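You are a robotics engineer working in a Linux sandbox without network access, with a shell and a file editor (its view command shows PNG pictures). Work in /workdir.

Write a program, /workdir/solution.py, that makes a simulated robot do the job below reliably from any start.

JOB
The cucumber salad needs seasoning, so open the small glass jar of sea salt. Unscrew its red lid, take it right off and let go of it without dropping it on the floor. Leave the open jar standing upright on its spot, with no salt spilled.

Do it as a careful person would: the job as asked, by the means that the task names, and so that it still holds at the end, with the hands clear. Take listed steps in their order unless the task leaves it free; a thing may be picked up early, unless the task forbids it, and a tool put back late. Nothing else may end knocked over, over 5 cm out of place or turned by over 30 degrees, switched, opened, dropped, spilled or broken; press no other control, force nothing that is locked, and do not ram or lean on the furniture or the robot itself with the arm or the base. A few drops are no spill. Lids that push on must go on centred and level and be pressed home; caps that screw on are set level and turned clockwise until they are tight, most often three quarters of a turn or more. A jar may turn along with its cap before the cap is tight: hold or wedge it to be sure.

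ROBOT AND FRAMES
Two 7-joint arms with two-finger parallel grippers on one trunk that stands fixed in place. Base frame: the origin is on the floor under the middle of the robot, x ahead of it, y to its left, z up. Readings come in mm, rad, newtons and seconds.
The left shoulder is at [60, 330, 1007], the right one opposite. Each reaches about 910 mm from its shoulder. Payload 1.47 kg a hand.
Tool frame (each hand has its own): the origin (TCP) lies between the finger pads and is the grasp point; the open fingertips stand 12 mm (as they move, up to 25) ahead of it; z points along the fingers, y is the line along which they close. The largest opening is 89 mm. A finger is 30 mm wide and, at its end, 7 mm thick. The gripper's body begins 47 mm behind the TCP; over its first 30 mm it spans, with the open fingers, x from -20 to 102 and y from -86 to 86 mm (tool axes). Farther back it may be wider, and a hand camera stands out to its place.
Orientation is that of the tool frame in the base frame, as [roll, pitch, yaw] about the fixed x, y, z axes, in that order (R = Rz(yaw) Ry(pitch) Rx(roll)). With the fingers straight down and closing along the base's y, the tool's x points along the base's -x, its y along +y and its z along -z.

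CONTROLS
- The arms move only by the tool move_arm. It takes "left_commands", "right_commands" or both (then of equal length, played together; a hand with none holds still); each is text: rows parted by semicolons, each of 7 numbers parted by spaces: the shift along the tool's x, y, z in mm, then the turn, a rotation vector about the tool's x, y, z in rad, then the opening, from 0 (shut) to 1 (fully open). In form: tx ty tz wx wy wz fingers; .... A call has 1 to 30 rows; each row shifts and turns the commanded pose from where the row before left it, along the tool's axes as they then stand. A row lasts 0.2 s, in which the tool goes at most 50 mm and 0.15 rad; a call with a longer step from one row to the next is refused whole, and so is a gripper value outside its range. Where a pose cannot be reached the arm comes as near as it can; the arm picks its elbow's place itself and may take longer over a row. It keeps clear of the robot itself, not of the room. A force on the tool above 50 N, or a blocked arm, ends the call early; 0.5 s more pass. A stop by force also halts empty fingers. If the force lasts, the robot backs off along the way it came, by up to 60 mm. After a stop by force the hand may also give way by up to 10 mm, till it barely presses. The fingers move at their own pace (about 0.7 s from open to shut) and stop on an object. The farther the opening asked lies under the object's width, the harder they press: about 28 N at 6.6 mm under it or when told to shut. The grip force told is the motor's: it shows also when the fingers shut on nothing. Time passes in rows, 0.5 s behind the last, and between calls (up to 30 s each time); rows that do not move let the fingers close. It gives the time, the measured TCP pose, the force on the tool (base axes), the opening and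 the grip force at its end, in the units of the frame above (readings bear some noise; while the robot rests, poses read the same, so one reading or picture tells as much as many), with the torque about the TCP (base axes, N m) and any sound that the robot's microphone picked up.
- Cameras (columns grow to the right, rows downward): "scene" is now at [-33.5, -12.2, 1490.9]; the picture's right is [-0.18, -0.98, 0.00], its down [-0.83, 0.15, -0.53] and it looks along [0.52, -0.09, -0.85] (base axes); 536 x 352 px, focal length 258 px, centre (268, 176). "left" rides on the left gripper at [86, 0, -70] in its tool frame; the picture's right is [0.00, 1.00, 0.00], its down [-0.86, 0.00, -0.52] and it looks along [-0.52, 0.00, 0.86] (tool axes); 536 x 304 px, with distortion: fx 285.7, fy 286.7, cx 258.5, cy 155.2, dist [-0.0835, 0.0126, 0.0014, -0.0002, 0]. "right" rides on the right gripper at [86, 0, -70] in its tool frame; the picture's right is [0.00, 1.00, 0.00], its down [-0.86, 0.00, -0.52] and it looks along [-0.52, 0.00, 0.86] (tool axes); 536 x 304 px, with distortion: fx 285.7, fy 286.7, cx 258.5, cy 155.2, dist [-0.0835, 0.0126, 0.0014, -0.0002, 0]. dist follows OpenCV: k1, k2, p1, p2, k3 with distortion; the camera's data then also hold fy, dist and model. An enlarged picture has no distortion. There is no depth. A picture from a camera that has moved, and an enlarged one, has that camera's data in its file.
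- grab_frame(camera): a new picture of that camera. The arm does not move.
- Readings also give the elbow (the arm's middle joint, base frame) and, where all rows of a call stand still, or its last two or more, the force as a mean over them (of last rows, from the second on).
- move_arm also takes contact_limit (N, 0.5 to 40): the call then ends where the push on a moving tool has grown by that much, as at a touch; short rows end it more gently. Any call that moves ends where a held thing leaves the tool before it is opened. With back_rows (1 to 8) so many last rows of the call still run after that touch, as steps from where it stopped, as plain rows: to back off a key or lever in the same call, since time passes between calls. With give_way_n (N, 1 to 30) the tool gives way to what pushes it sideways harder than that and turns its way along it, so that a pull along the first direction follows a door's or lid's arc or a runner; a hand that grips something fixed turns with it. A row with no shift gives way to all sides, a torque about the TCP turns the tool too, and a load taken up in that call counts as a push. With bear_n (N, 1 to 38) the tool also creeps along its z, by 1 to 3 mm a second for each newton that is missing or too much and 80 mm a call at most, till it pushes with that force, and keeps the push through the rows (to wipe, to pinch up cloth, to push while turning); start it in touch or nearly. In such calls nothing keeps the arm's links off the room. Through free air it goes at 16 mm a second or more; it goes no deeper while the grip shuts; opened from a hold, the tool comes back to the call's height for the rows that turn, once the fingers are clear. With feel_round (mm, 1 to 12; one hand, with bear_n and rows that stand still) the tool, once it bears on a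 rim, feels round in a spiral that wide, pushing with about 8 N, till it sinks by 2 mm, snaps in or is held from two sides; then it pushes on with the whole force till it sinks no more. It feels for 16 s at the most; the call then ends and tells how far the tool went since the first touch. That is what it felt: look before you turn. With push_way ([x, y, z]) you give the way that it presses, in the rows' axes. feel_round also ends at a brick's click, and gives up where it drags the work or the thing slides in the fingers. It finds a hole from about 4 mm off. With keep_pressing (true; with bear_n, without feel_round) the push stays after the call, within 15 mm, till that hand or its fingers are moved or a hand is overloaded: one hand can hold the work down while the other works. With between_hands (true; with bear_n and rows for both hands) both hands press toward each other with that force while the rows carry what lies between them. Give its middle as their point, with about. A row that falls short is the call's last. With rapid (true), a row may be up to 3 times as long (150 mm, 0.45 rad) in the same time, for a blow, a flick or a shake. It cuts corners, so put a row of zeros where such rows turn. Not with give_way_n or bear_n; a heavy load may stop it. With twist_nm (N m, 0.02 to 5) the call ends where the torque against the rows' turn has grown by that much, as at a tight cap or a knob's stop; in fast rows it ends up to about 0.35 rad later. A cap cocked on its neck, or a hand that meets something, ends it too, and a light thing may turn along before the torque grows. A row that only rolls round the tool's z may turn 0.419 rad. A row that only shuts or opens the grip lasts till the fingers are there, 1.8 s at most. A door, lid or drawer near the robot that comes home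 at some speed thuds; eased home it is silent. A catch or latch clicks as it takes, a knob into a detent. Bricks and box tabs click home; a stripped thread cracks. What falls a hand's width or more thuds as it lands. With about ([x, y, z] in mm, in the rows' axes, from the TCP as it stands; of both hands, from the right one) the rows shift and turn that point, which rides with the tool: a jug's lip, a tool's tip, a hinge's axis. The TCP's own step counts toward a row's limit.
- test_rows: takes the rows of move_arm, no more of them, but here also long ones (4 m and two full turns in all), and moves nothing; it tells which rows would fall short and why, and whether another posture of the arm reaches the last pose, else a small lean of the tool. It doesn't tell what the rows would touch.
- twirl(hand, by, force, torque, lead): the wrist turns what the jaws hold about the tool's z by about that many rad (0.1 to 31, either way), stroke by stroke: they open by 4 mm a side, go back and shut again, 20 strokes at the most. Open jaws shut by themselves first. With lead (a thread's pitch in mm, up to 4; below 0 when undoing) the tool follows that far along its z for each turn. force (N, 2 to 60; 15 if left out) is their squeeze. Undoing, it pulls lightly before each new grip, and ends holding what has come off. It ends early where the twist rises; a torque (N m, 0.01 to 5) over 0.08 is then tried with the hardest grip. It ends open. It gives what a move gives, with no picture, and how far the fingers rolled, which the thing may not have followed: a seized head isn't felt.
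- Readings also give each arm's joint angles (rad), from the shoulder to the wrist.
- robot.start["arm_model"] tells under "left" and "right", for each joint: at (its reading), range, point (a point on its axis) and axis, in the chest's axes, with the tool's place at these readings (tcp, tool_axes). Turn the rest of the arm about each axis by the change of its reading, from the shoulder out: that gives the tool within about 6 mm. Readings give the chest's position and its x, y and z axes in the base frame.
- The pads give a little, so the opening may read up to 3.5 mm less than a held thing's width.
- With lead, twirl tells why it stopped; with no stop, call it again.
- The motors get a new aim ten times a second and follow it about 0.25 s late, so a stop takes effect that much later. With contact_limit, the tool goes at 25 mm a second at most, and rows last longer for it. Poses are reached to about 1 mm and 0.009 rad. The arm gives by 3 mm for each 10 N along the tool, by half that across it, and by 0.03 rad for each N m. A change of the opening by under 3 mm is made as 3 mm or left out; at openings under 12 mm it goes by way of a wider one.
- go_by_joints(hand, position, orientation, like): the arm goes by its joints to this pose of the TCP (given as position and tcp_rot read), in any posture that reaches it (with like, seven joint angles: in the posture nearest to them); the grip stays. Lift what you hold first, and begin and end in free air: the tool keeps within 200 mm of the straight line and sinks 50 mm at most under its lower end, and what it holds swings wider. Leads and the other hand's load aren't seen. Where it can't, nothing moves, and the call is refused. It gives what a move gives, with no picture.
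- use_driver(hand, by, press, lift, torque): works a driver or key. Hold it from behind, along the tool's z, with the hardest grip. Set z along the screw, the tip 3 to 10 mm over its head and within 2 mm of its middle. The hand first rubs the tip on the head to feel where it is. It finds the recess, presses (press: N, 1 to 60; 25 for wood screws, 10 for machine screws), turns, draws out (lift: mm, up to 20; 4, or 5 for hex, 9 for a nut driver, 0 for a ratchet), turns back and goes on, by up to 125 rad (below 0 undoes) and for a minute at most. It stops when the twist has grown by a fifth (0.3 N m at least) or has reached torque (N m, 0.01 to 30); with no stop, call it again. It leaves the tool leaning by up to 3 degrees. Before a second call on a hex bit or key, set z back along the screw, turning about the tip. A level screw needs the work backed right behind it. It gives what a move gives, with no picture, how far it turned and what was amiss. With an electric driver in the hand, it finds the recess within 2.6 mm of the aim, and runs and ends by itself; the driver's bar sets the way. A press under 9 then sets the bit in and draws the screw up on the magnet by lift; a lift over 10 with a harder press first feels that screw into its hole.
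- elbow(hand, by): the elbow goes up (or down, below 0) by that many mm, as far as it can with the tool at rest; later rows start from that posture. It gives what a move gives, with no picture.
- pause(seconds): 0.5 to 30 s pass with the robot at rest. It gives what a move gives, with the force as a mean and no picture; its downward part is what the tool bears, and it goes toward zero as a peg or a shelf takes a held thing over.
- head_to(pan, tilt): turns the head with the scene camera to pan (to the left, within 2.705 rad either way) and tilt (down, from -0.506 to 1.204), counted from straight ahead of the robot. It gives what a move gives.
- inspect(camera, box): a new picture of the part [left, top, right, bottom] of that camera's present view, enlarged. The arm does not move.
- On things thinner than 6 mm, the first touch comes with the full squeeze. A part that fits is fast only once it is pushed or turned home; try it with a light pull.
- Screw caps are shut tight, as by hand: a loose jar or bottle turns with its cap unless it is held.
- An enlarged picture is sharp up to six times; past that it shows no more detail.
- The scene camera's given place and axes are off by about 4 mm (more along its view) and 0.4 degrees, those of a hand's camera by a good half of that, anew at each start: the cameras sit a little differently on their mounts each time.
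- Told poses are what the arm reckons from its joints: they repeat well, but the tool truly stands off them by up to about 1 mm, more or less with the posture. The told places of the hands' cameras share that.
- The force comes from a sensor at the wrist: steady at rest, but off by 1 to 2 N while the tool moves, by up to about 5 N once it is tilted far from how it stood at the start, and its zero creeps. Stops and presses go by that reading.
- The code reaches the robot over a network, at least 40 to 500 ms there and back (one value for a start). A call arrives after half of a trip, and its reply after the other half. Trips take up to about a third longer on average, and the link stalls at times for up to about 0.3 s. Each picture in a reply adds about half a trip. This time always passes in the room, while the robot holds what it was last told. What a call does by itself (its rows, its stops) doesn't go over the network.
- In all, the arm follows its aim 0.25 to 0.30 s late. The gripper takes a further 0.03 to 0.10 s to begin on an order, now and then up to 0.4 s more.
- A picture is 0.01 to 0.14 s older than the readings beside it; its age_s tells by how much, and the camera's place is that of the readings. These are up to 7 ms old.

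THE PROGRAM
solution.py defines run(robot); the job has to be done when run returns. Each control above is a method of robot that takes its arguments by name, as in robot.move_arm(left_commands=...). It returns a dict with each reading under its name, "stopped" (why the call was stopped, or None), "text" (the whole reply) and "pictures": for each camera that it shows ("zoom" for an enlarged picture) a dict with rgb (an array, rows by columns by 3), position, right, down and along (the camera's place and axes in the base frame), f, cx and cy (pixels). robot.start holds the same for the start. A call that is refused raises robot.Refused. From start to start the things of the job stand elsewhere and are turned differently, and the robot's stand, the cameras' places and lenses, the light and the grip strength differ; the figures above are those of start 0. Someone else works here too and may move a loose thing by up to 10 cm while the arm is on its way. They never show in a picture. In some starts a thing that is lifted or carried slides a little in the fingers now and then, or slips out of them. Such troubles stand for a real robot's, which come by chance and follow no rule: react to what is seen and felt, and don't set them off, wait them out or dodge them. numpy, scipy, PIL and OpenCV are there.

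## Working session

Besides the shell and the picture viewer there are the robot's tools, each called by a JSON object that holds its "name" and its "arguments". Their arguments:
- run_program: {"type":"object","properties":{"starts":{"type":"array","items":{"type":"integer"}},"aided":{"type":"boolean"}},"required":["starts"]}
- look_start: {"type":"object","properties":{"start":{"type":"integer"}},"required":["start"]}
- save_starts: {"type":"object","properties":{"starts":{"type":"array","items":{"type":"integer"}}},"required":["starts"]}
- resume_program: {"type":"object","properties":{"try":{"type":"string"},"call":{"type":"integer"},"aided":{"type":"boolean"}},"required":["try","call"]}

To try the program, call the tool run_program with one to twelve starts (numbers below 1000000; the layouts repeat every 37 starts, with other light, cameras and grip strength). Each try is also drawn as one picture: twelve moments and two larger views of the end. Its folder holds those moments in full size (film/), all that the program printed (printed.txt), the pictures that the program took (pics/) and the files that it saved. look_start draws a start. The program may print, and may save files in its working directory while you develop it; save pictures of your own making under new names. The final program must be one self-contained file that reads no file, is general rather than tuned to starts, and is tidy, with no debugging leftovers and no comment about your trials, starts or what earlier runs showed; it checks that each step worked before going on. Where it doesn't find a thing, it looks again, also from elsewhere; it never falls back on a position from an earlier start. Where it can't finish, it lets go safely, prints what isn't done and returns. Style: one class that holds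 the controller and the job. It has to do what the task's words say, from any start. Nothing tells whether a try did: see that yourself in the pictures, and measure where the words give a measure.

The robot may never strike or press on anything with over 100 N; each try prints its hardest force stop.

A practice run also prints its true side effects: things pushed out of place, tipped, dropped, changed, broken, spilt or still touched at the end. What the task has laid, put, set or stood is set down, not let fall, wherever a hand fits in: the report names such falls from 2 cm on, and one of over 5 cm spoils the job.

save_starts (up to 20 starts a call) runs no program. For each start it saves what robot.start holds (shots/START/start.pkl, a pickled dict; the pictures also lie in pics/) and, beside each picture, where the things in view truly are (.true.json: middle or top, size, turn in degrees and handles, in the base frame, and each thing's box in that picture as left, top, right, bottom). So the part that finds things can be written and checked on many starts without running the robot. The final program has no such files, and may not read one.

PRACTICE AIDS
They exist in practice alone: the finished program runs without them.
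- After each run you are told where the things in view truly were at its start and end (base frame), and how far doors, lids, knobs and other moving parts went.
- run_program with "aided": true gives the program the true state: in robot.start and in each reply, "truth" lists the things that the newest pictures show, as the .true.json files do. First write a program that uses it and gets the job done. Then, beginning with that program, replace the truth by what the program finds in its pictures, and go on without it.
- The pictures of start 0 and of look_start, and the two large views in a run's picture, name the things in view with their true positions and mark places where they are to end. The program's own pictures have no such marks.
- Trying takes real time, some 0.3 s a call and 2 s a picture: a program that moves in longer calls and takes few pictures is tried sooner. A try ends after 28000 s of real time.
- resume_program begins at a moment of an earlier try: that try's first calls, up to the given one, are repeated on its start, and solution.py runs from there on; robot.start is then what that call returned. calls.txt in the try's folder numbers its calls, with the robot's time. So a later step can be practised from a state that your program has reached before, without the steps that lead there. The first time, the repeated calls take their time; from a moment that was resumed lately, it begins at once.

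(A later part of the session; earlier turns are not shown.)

```bash
cd /workdir; mkdir -p dev; python3 - <<'E'
import json,pickle,numpy as np,cv2,os
ss=[s for s in range(37) if os.path.exists(f'shots/{s}/start.pkl')]
for s in ss:
    d=pickle.load(open(f'/workdir/shots/{s}/start.pkl','rb'))
    T={}
    for c in ['scene','left','right']:
        for t in json.load(open(f'/workdir/shots/{s}/pics/000_{c}.true.json'))['things']:
            T[t['name']]=t
    j=T.get('salt jar')
    print(s, j and (j['centre'],j['size']), [ (k,v['centre']) for k,v in T.items() if k not in('salt jar','red lid')], 'f',d['pictures']['scene']['f'], d['pictures']['left']['f'], d['left_tcp_rot'], d['right_tcp_rot'])
ims=[]
for s in ss:
    d=pickle.load(open(f'/workdir/shots/{s}/start.pkl','rb'))
    im=d['pictures']['scene']['rgb'][:,:,::-1].copy()
    cv2.putText(im,str(s),(5,25),0,0.9,(0,255,255),2)
    ims.append(im)
for k in range(0,len(ims),12):
    g=ims[k:k+12]
    while len(g)%3: g.append(np.zeros_like(g[0]))
    cv2.imwrite(f'dev/scene_{k//12}.png',np.vstack([np.hstack(g[i:i+3]) for i in range(0,len(g),3)]))
E
```

```text
0 ([376.0, -111.0, 971.0], [58.0, 58.0, 103.0]) [('top end island unit drawer', [557.0, -60.0, 788.0])] f 257.7 285.7 [3.141, 0.0, -3.142] [-3.14, 0.0, -3.141]
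1 ([583.0, -281.0, 971.0], [58.0, 58.0, 103.0]) [] f 266.1 285.7 [3.141, 0.0, 3.142] [-3.141, 0.0, -3.141]
2 ([649.0, -105.0, 971.0], [58.0, 58.0, 103.0]) [] f 204.9 285.7 [3.14, 0.0, -3.14] [-3.141, 0.0, 3.142]
3 ([791.0, -12.0, 971.0], [58.0, 58.0, 103.0]) [] f 263.9 285.7 [3.14, -0.002, -3.14] [3.14, -0.002, -3.142]
4 ([821.0, -65.0, 971.0], [58.0, 58.0, 103.0]) [] f 219.4 285.7 [-3.141, 0.0, -3.141] [-3.141, -0.002, -3.141]
5 ([472.0, -12.0, 971.0], [58.0, 58.0, 103.0]) [] f 221.7 285.7 [-3.142, 0.002, -3.141] [-3.142, 0.0, -3.141]
6 ([537.0, 425.0, 971.0], [58.0, 58.0, 103.0]) [] f 259.0 285.7 [-3.142, 0.0, -3.14] [-3.14, 0.002, -3.138]
7 ([598.0, -201.0, 971.0], [58.0, 58.0, 103.0]) [] f 272.0 285.7 [3.14, 0.0, -3.141] [-3.14, 0.0, 3.14]
8 ([479.0, -87.0, 971.0], [58.0, 58.0, 103.0]) [] f 205.4 285.7 [-3.141, 0.0, 3.141] [-3.141, 0.0, -3.142]
9 ([646.0, 182.0, 971.0], [58.0, 58.0, 103.0]) [] f 200.1 285.7 [-3.14, 0.0, 3.141] [3.141, 0.0, 3.141]
10 ([450.0, -169.0, 971.0], [58.0, 58.0, 103.0]) [] f 267.0 285.7 [-3.141, 0.0, 3.141] [3.142, 0.002, 3.142]
11 ([484.0, 46.0, 971.0], [58.0, 58.0, 103.0]) [] f 214.2 285.7 [3.14, -0.003, 3.141] [3.141, 0.0, 3.141]
12 ([780.0, 93.0, 971.0], [58.0, 58.0, 103.0]) [] f 210.0 285.7 [-3.14, 0.0, -3.141] [-3.142, 0.0, 3.14]
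13 ([493.0, -266.0, 971.0], [58.0, 58.0, 103.0]) [] f 235.1 285.7 [3.141, 0.0, 3.142] [3.142, 0.0, -3.141]
14 ([640.0, 119.0, 971.0], [58.0, 58.0, 103.0]) [('top end island unit drawer', [607.0, -160.0, 788.0])] f 237.0 285.7 [3.142, 0.0, -3.142] [-3.141, 0.0, 3.142]
15 ([429.0, -203.0, 971.0], [58.0, 58.0, 103.0]) [] f 209.6 285.7 [-3.14, 0.0, -3.142] [3.14, 0.0, 3.141]
16 ([607.0, 215.0, 971.0], [58.0, 58.0, 103.0]) [('tall glass', [730.0, 585.0, 995.0])] f 265.9 285.7 [3.141, 0.0, -3.142] [3.141, 0.0, 3.14]
17 ([570.0, 38.0, 971.0], [58.0, 58.0, 103.0]) [] f 228.0 285.7 [3.138, -0.002, -3.14] [-3.141, -0.002, -3.14]
18 ([632.0, 64.0, 971.0], [58.0, 58.0, 103.0]) [] f 248.3 285.7 [-3.142, 0.0, 3.14] [-3.142, 0.002, -3.142]
19 ([666.0, 130.0, 971.0], [58.0, 58.0, 103.0]) [] f 228.0 285.7 [-3.14, 0.0, 3.138] [-3.142, 0.0, 3.14]
20 ([524.0, -5.0, 971.0], [58.0, 58.0, 103.0]) [] f 276.4 285.7 [3.141, 0.0, 3.141] [3.14, 0.002, -3.14]
21 ([500.0, -248.0, 971.0], [58.0, 58.0, 103.0]) [] f 266.6 285.7 [-3.14, 0.0, -3.14] [-3.141, 0.0, -3.141]
22 ([406.0, -13.0, 971.0], [58.0, 58.0, 103.0]) [] f 225.0 285.7 [3.142, 0.0, 3.141] [-3.142, -0.002, 3.141]
23 ([511.0, -142.0, 971.0], [58.0, 58.0, 103.0]) [] f 200.1 285.7 [-3.14, 0.0, 3.14] [-3.142, 0.003, 3.14]
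24 ([446.0, 198.0, 971.0], [58.0, 58.0, 103.0]) [] f 244.9 285.7 [3.14, -0.002, 3.14] [3.14, -0.002, 3.14]
25 ([358.0, -54.0, 971.0], [58.0, 58.0, 103.0]) [] f 243.8 285.7 [3.142, 0.0, -3.141] [-3.141, 0.0, 3.14]
26 ([458.0, 55.0, 971.0], [58.0, 58.0, 103.0]) [] f 234.2 285.7 [3.141, 0.0, -3.141] [-3.142, 0.0, -3.141]
27 ([505.0, -99.0, 971.0], [58.0, 58.0, 103.0]) [] f 242.1 285.7 [3.141, 0.0, -3.141] [3.142, -0.002, -3.142]
28 ([546.0, -191.0, 971.0], [58.0, 58.0, 103.0]) [] f 213.7 285.7 [-3.141, 0.0, 3.141] [3.14, 0.0, 3.141]
29 ([623.0, -218.0, 971.0], [58.0, 58.0, 103.0]) [] f 278.4 285.7 [-3.141, 0.0, -3.141] [3.14, 0.0, 3.142]
30 ([492.0, 74.0, 971.0], [58.0, 58.0, 103.0]) [] f 241.4 285.7 [-3.141, 0.0, -3.142] [-3.14, 0.0, -3.142]
31 ([501.0, 138.0, 971.0], [58.0, 58.0, 103.0]) [] f 270.5 285.7 [3.14, 0.0, -3.14] [3.141, 0.001, 3.142]
32 ([573.0, -74.0, 971.0], [58.0, 58.0, 103.0]) [] f 259.8 285.7 [-3.14, 0.002, -3.14] [3.142, 0.002, 3.142]
33 ([592.0, -219.0, 971.0], [58.0, 58.0, 103.0]) [] f 227.5 285.7 [-3.142, 0.0, -3.141] [-3.142, 0.0, 3.14]
34 ([384.0, -139.0, 971.0], [58.0, 58.0, 103.0]) [] f 206.6 285.7 [-3.142, 0.002, -3.14] [-3.14, 0.001, 3.141]
35 ([445.0, 162.0, 971.0], [58.0, 58.0, 103.0]) [] f 207.3 285.7 [-3.14, 0.002, 3.138] [3.142, 0.0, -3.141]
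36 ([453.0, 32.0, 971.0], [58.0, 58.0, 103.0]) [] f 202.8 285.7 [3.141, 0.0, -3.14] [-3.142, 0.0, 3.142]
```

View /workdir/dev/scene_0.png

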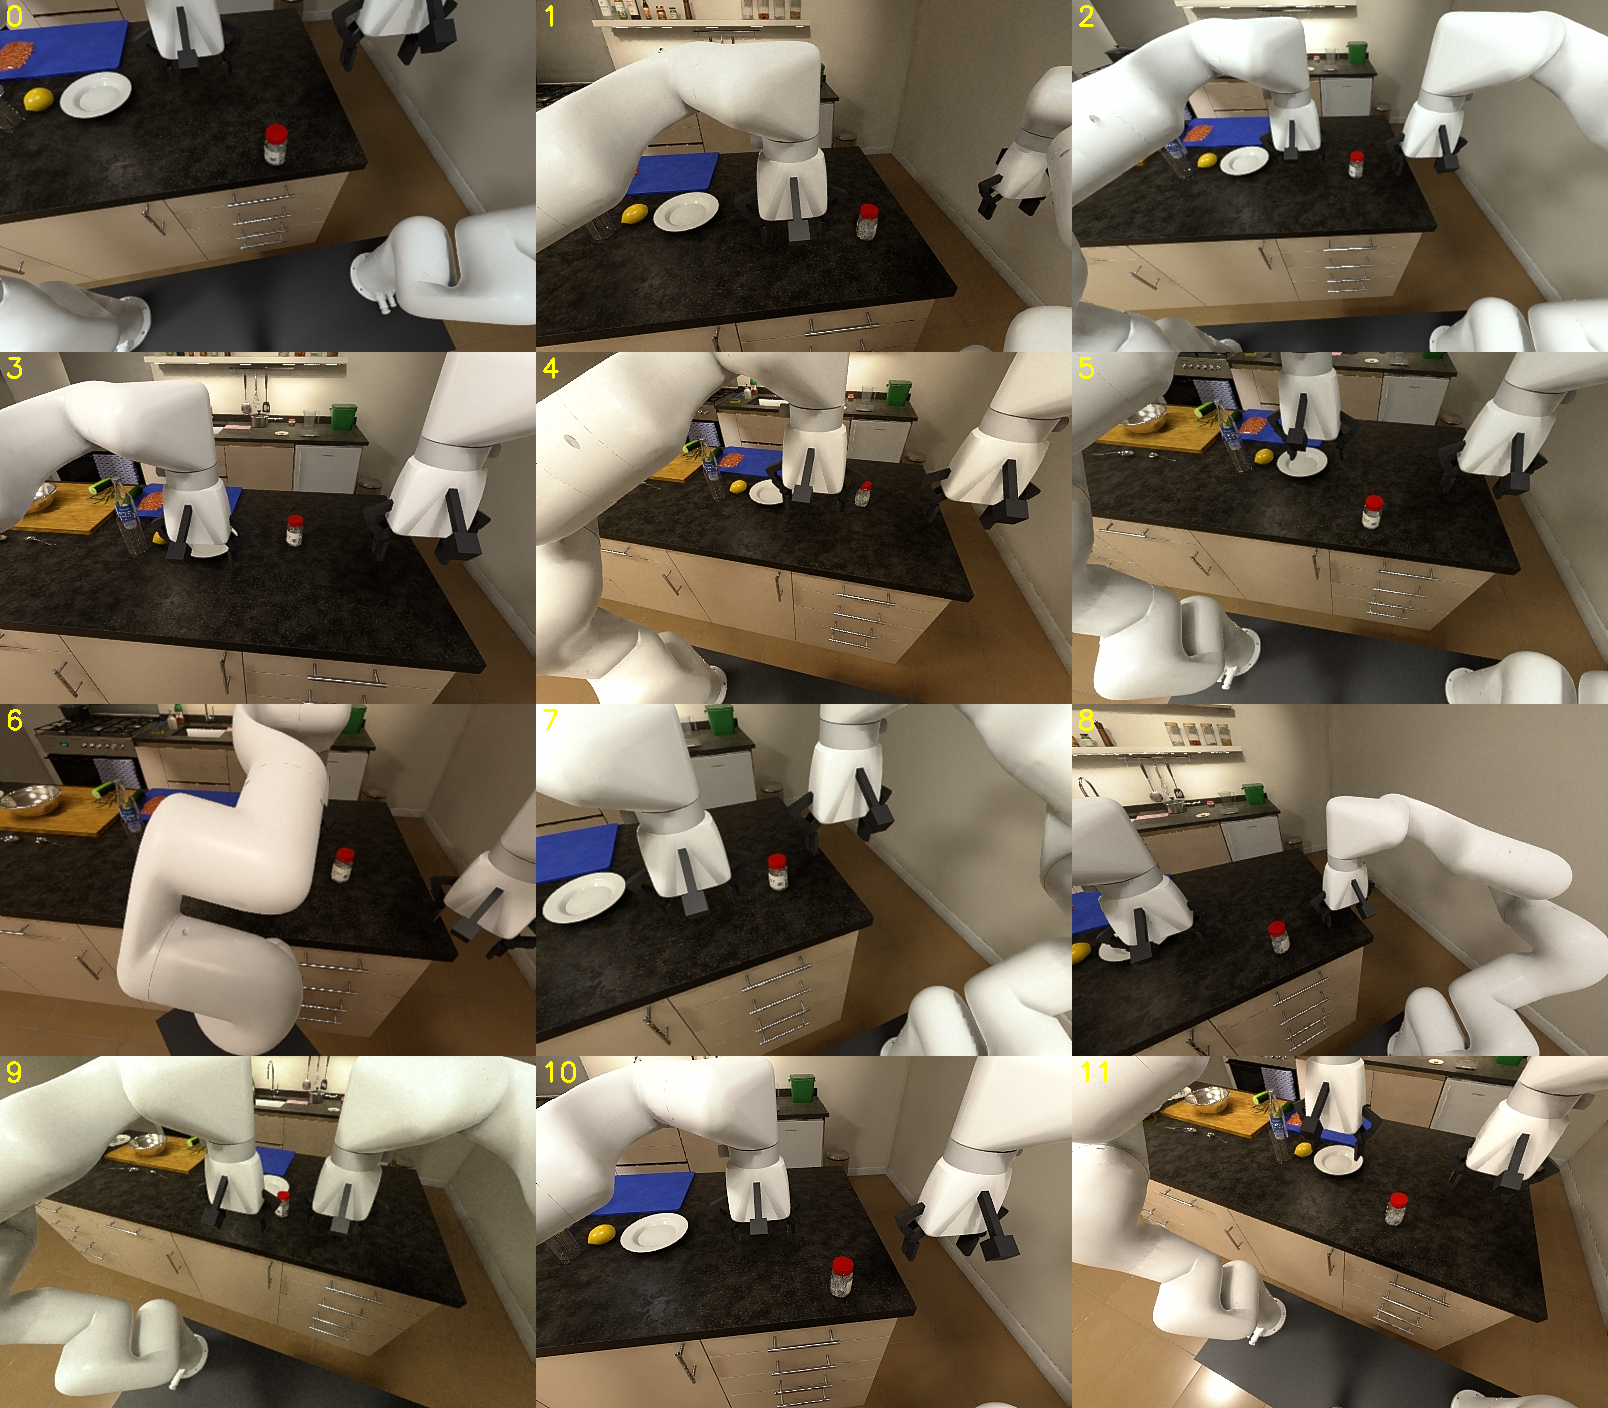

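View /workdir/dev/scene_1.png

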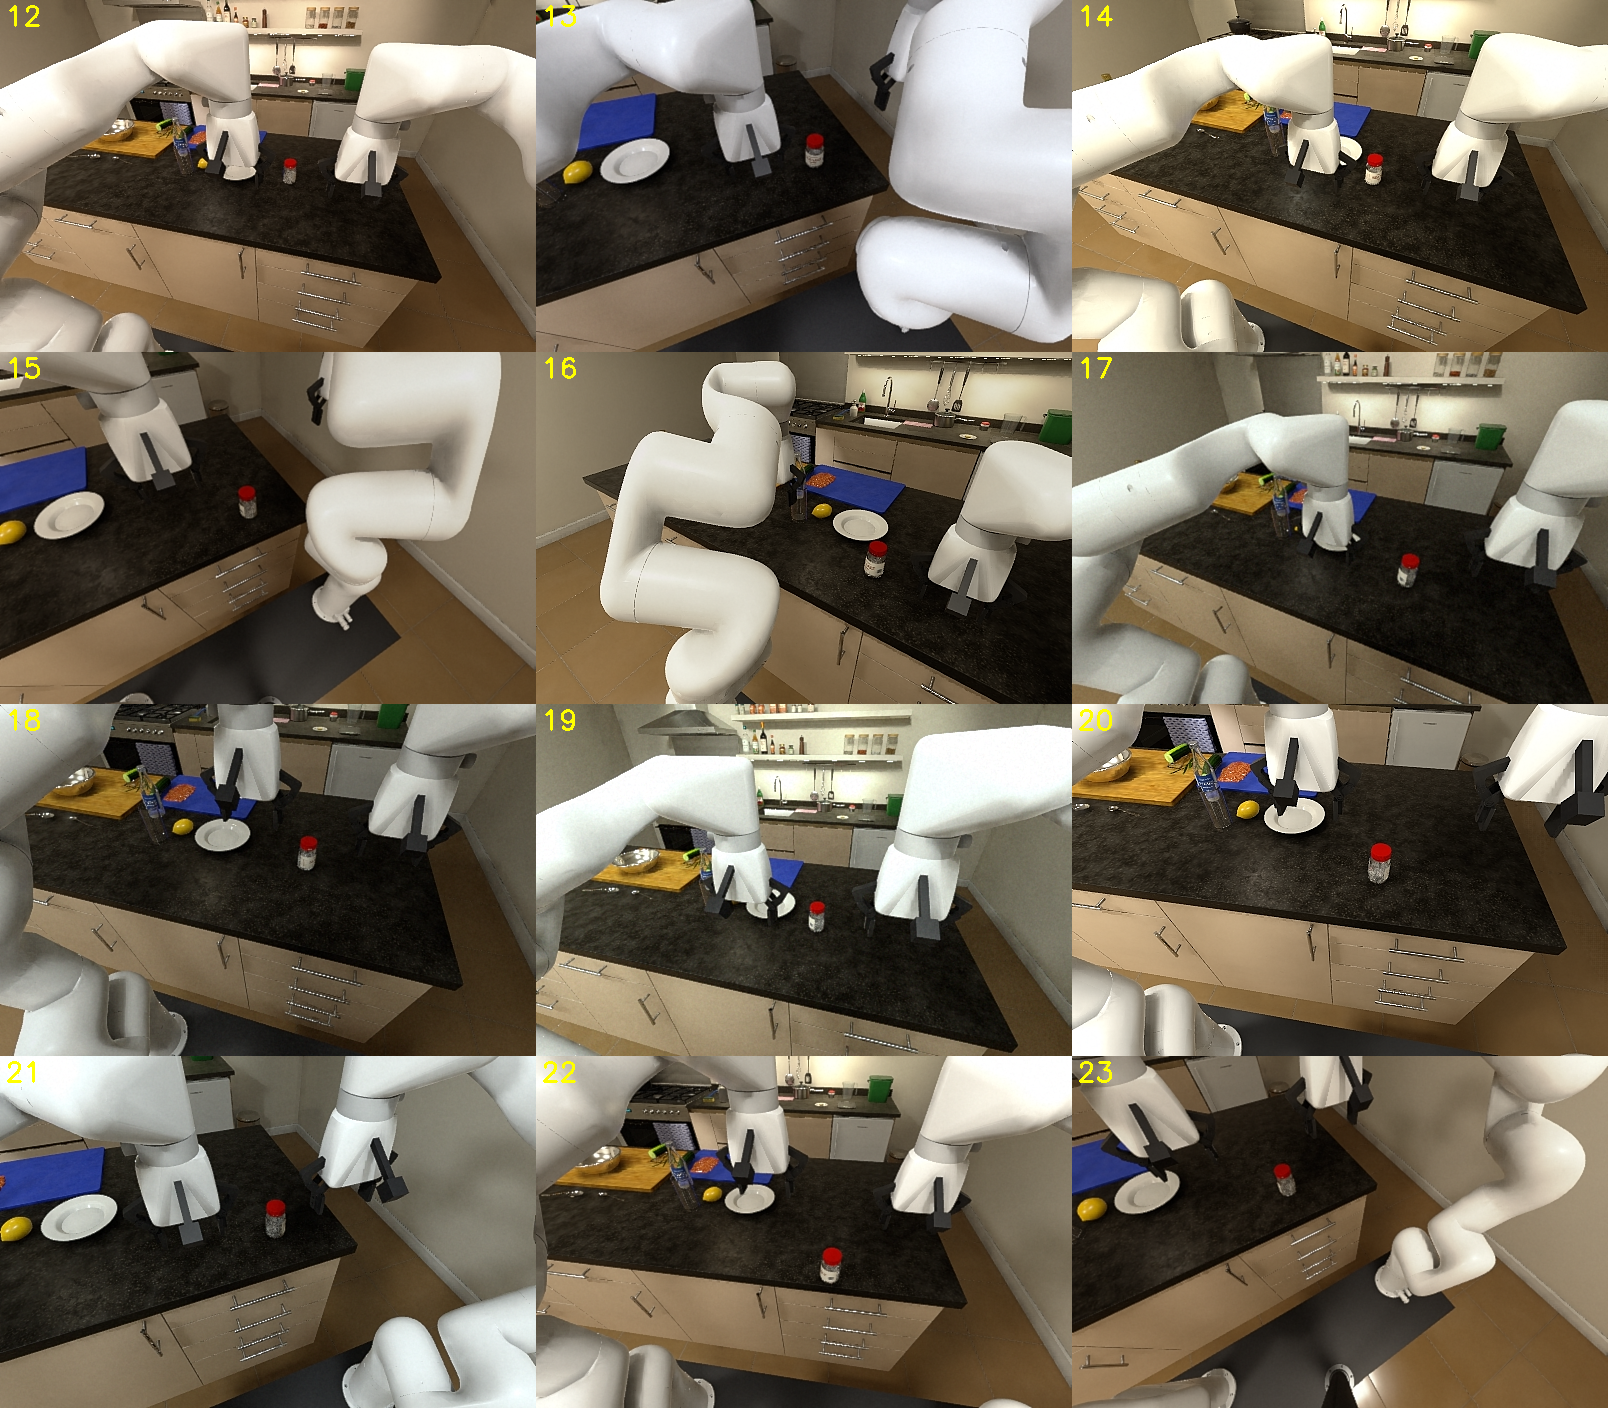

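View /workdir/dev/scene_2.png

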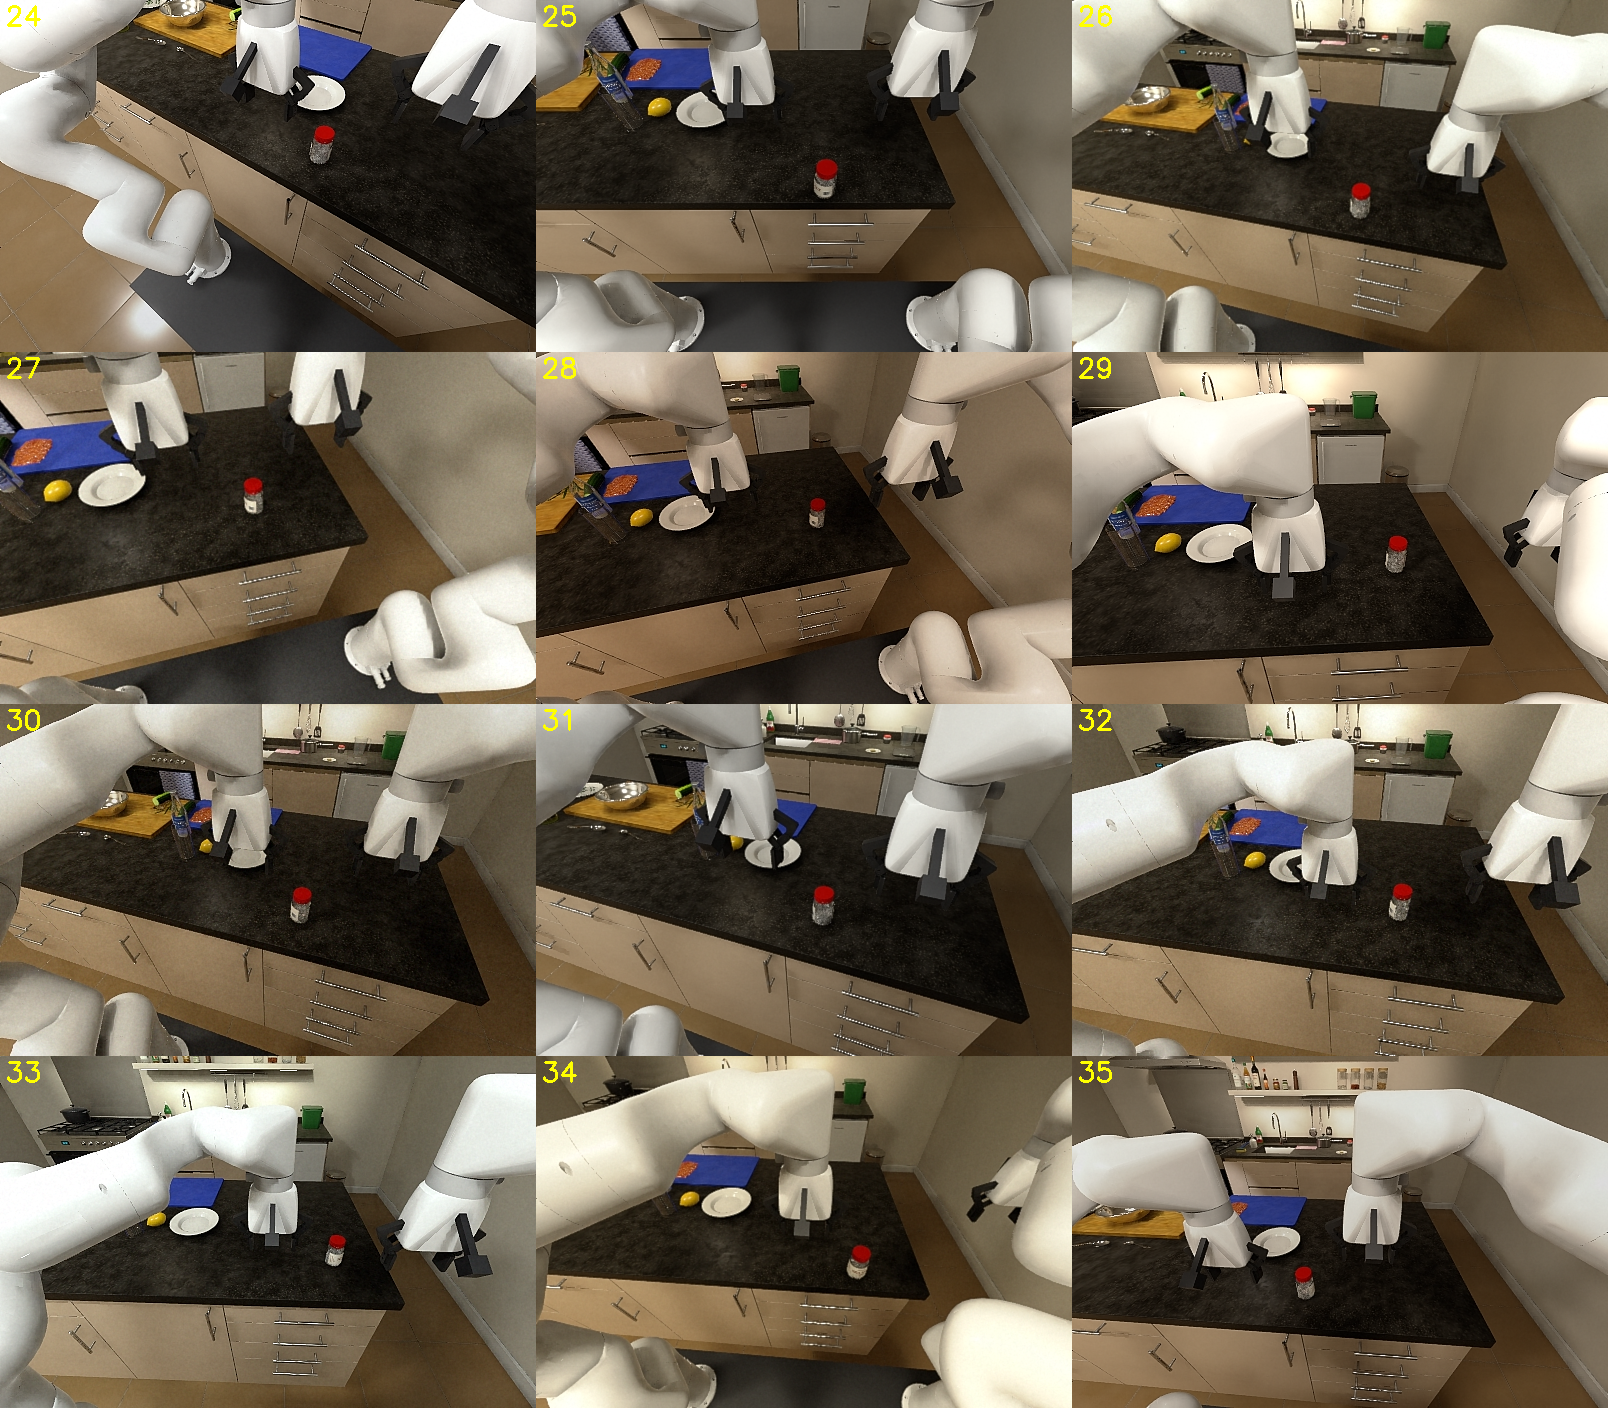

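```bash
cd /workdir; cat > dev/common.py <<'E'
import json,pickle,numpy as np,cv2
def load(s):
    d=pickle.load(open(f'/workdir/shots/{s}/start.pkl','rb'))
    T={}
    for c in ['scene','left','right']:
        for t in json.load(open(f'/workdir/shots/{s}/pics/000_{c}.true.json'))['things']:
            T[t['name']]=t
    return d,T
def project(p,P):
    P=np.asarray(P,float)-np.asarray(p['position'])
    z=P@np.asarray(p['along']); x=P@np.asarray(p['right'])/z; y=P@np.asarray(p['down'])/z
    if 'dist' in p and p['dist'] is not None:
        k1,k2,p1,p2,k3=p['dist']; r2=x*x+y*y; g=1+k1*r2+k2*r2*r2+k3*r2**3
        x,y=x*g+2*p1*x*y+p2*(r2+2*x*x), y*g+p1*(r2+2*y*y)+2*p2*x*y
    return np.stack([p['cx']+p['f']*x,p['cy']+p.get('fy',p['f'])*y],-1),z
def sheet(ims,n):
    g=list(ims)
    while len(g)%n: g.append(np.zeros_like(g[0]))
    return np.vstack([np.hstack(g[i:i+n]) for i in range(0,len(g),n)])
E
cd dev; python3 - <<'E'
from common import *
ims=[]
for s in range(37):
    d,T=load(s)
    xs=np.arange(1300,100,-4.); ys=np.arange(900,-700,-4.)
    X,Y=np.meshgrid(xs,ys,indexing='ij')
    uv,z=project(d['pictures']['scene'],np.stack([X,Y,np.full_like(X,920)],-1))
    im=cv2.remap(d['pictures']['scene']['rgb'][:,:,::-1].copy(),uv[...,0].astype('f4'),uv[...,1].astype('f4'),cv2.INTER_LINEAR)
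    im=(255*(im/255.)**0.7).astype('u1')
    for x in range(200,1300,200): cv2.line(im,(0,int((1300-x)/4)),(400,int((1300-x)/4)),(0,120,0),1)
    for y in range(-600,900,200): cv2.line(im,(int((900-y)/4),0),(int((900-y)/4),300),(0,120,0) if y else (0,255,0),1)
    c=T['salt jar']['centre']; cv2.circle(im,(int((900-c[1])/4),int((1300-c[0])/4)),7,(255,255,0),1)
    cv2.putText(im,str(s),(5,25),0,0.9,(0,255,255),2)
    ims.append(im)
cv2.imwrite('ortho0.png',sheet(ims[:20],4)); cv2.imwrite('ortho1.png',sheet(ims[20:],4))
E
```

```text
(no output)
```

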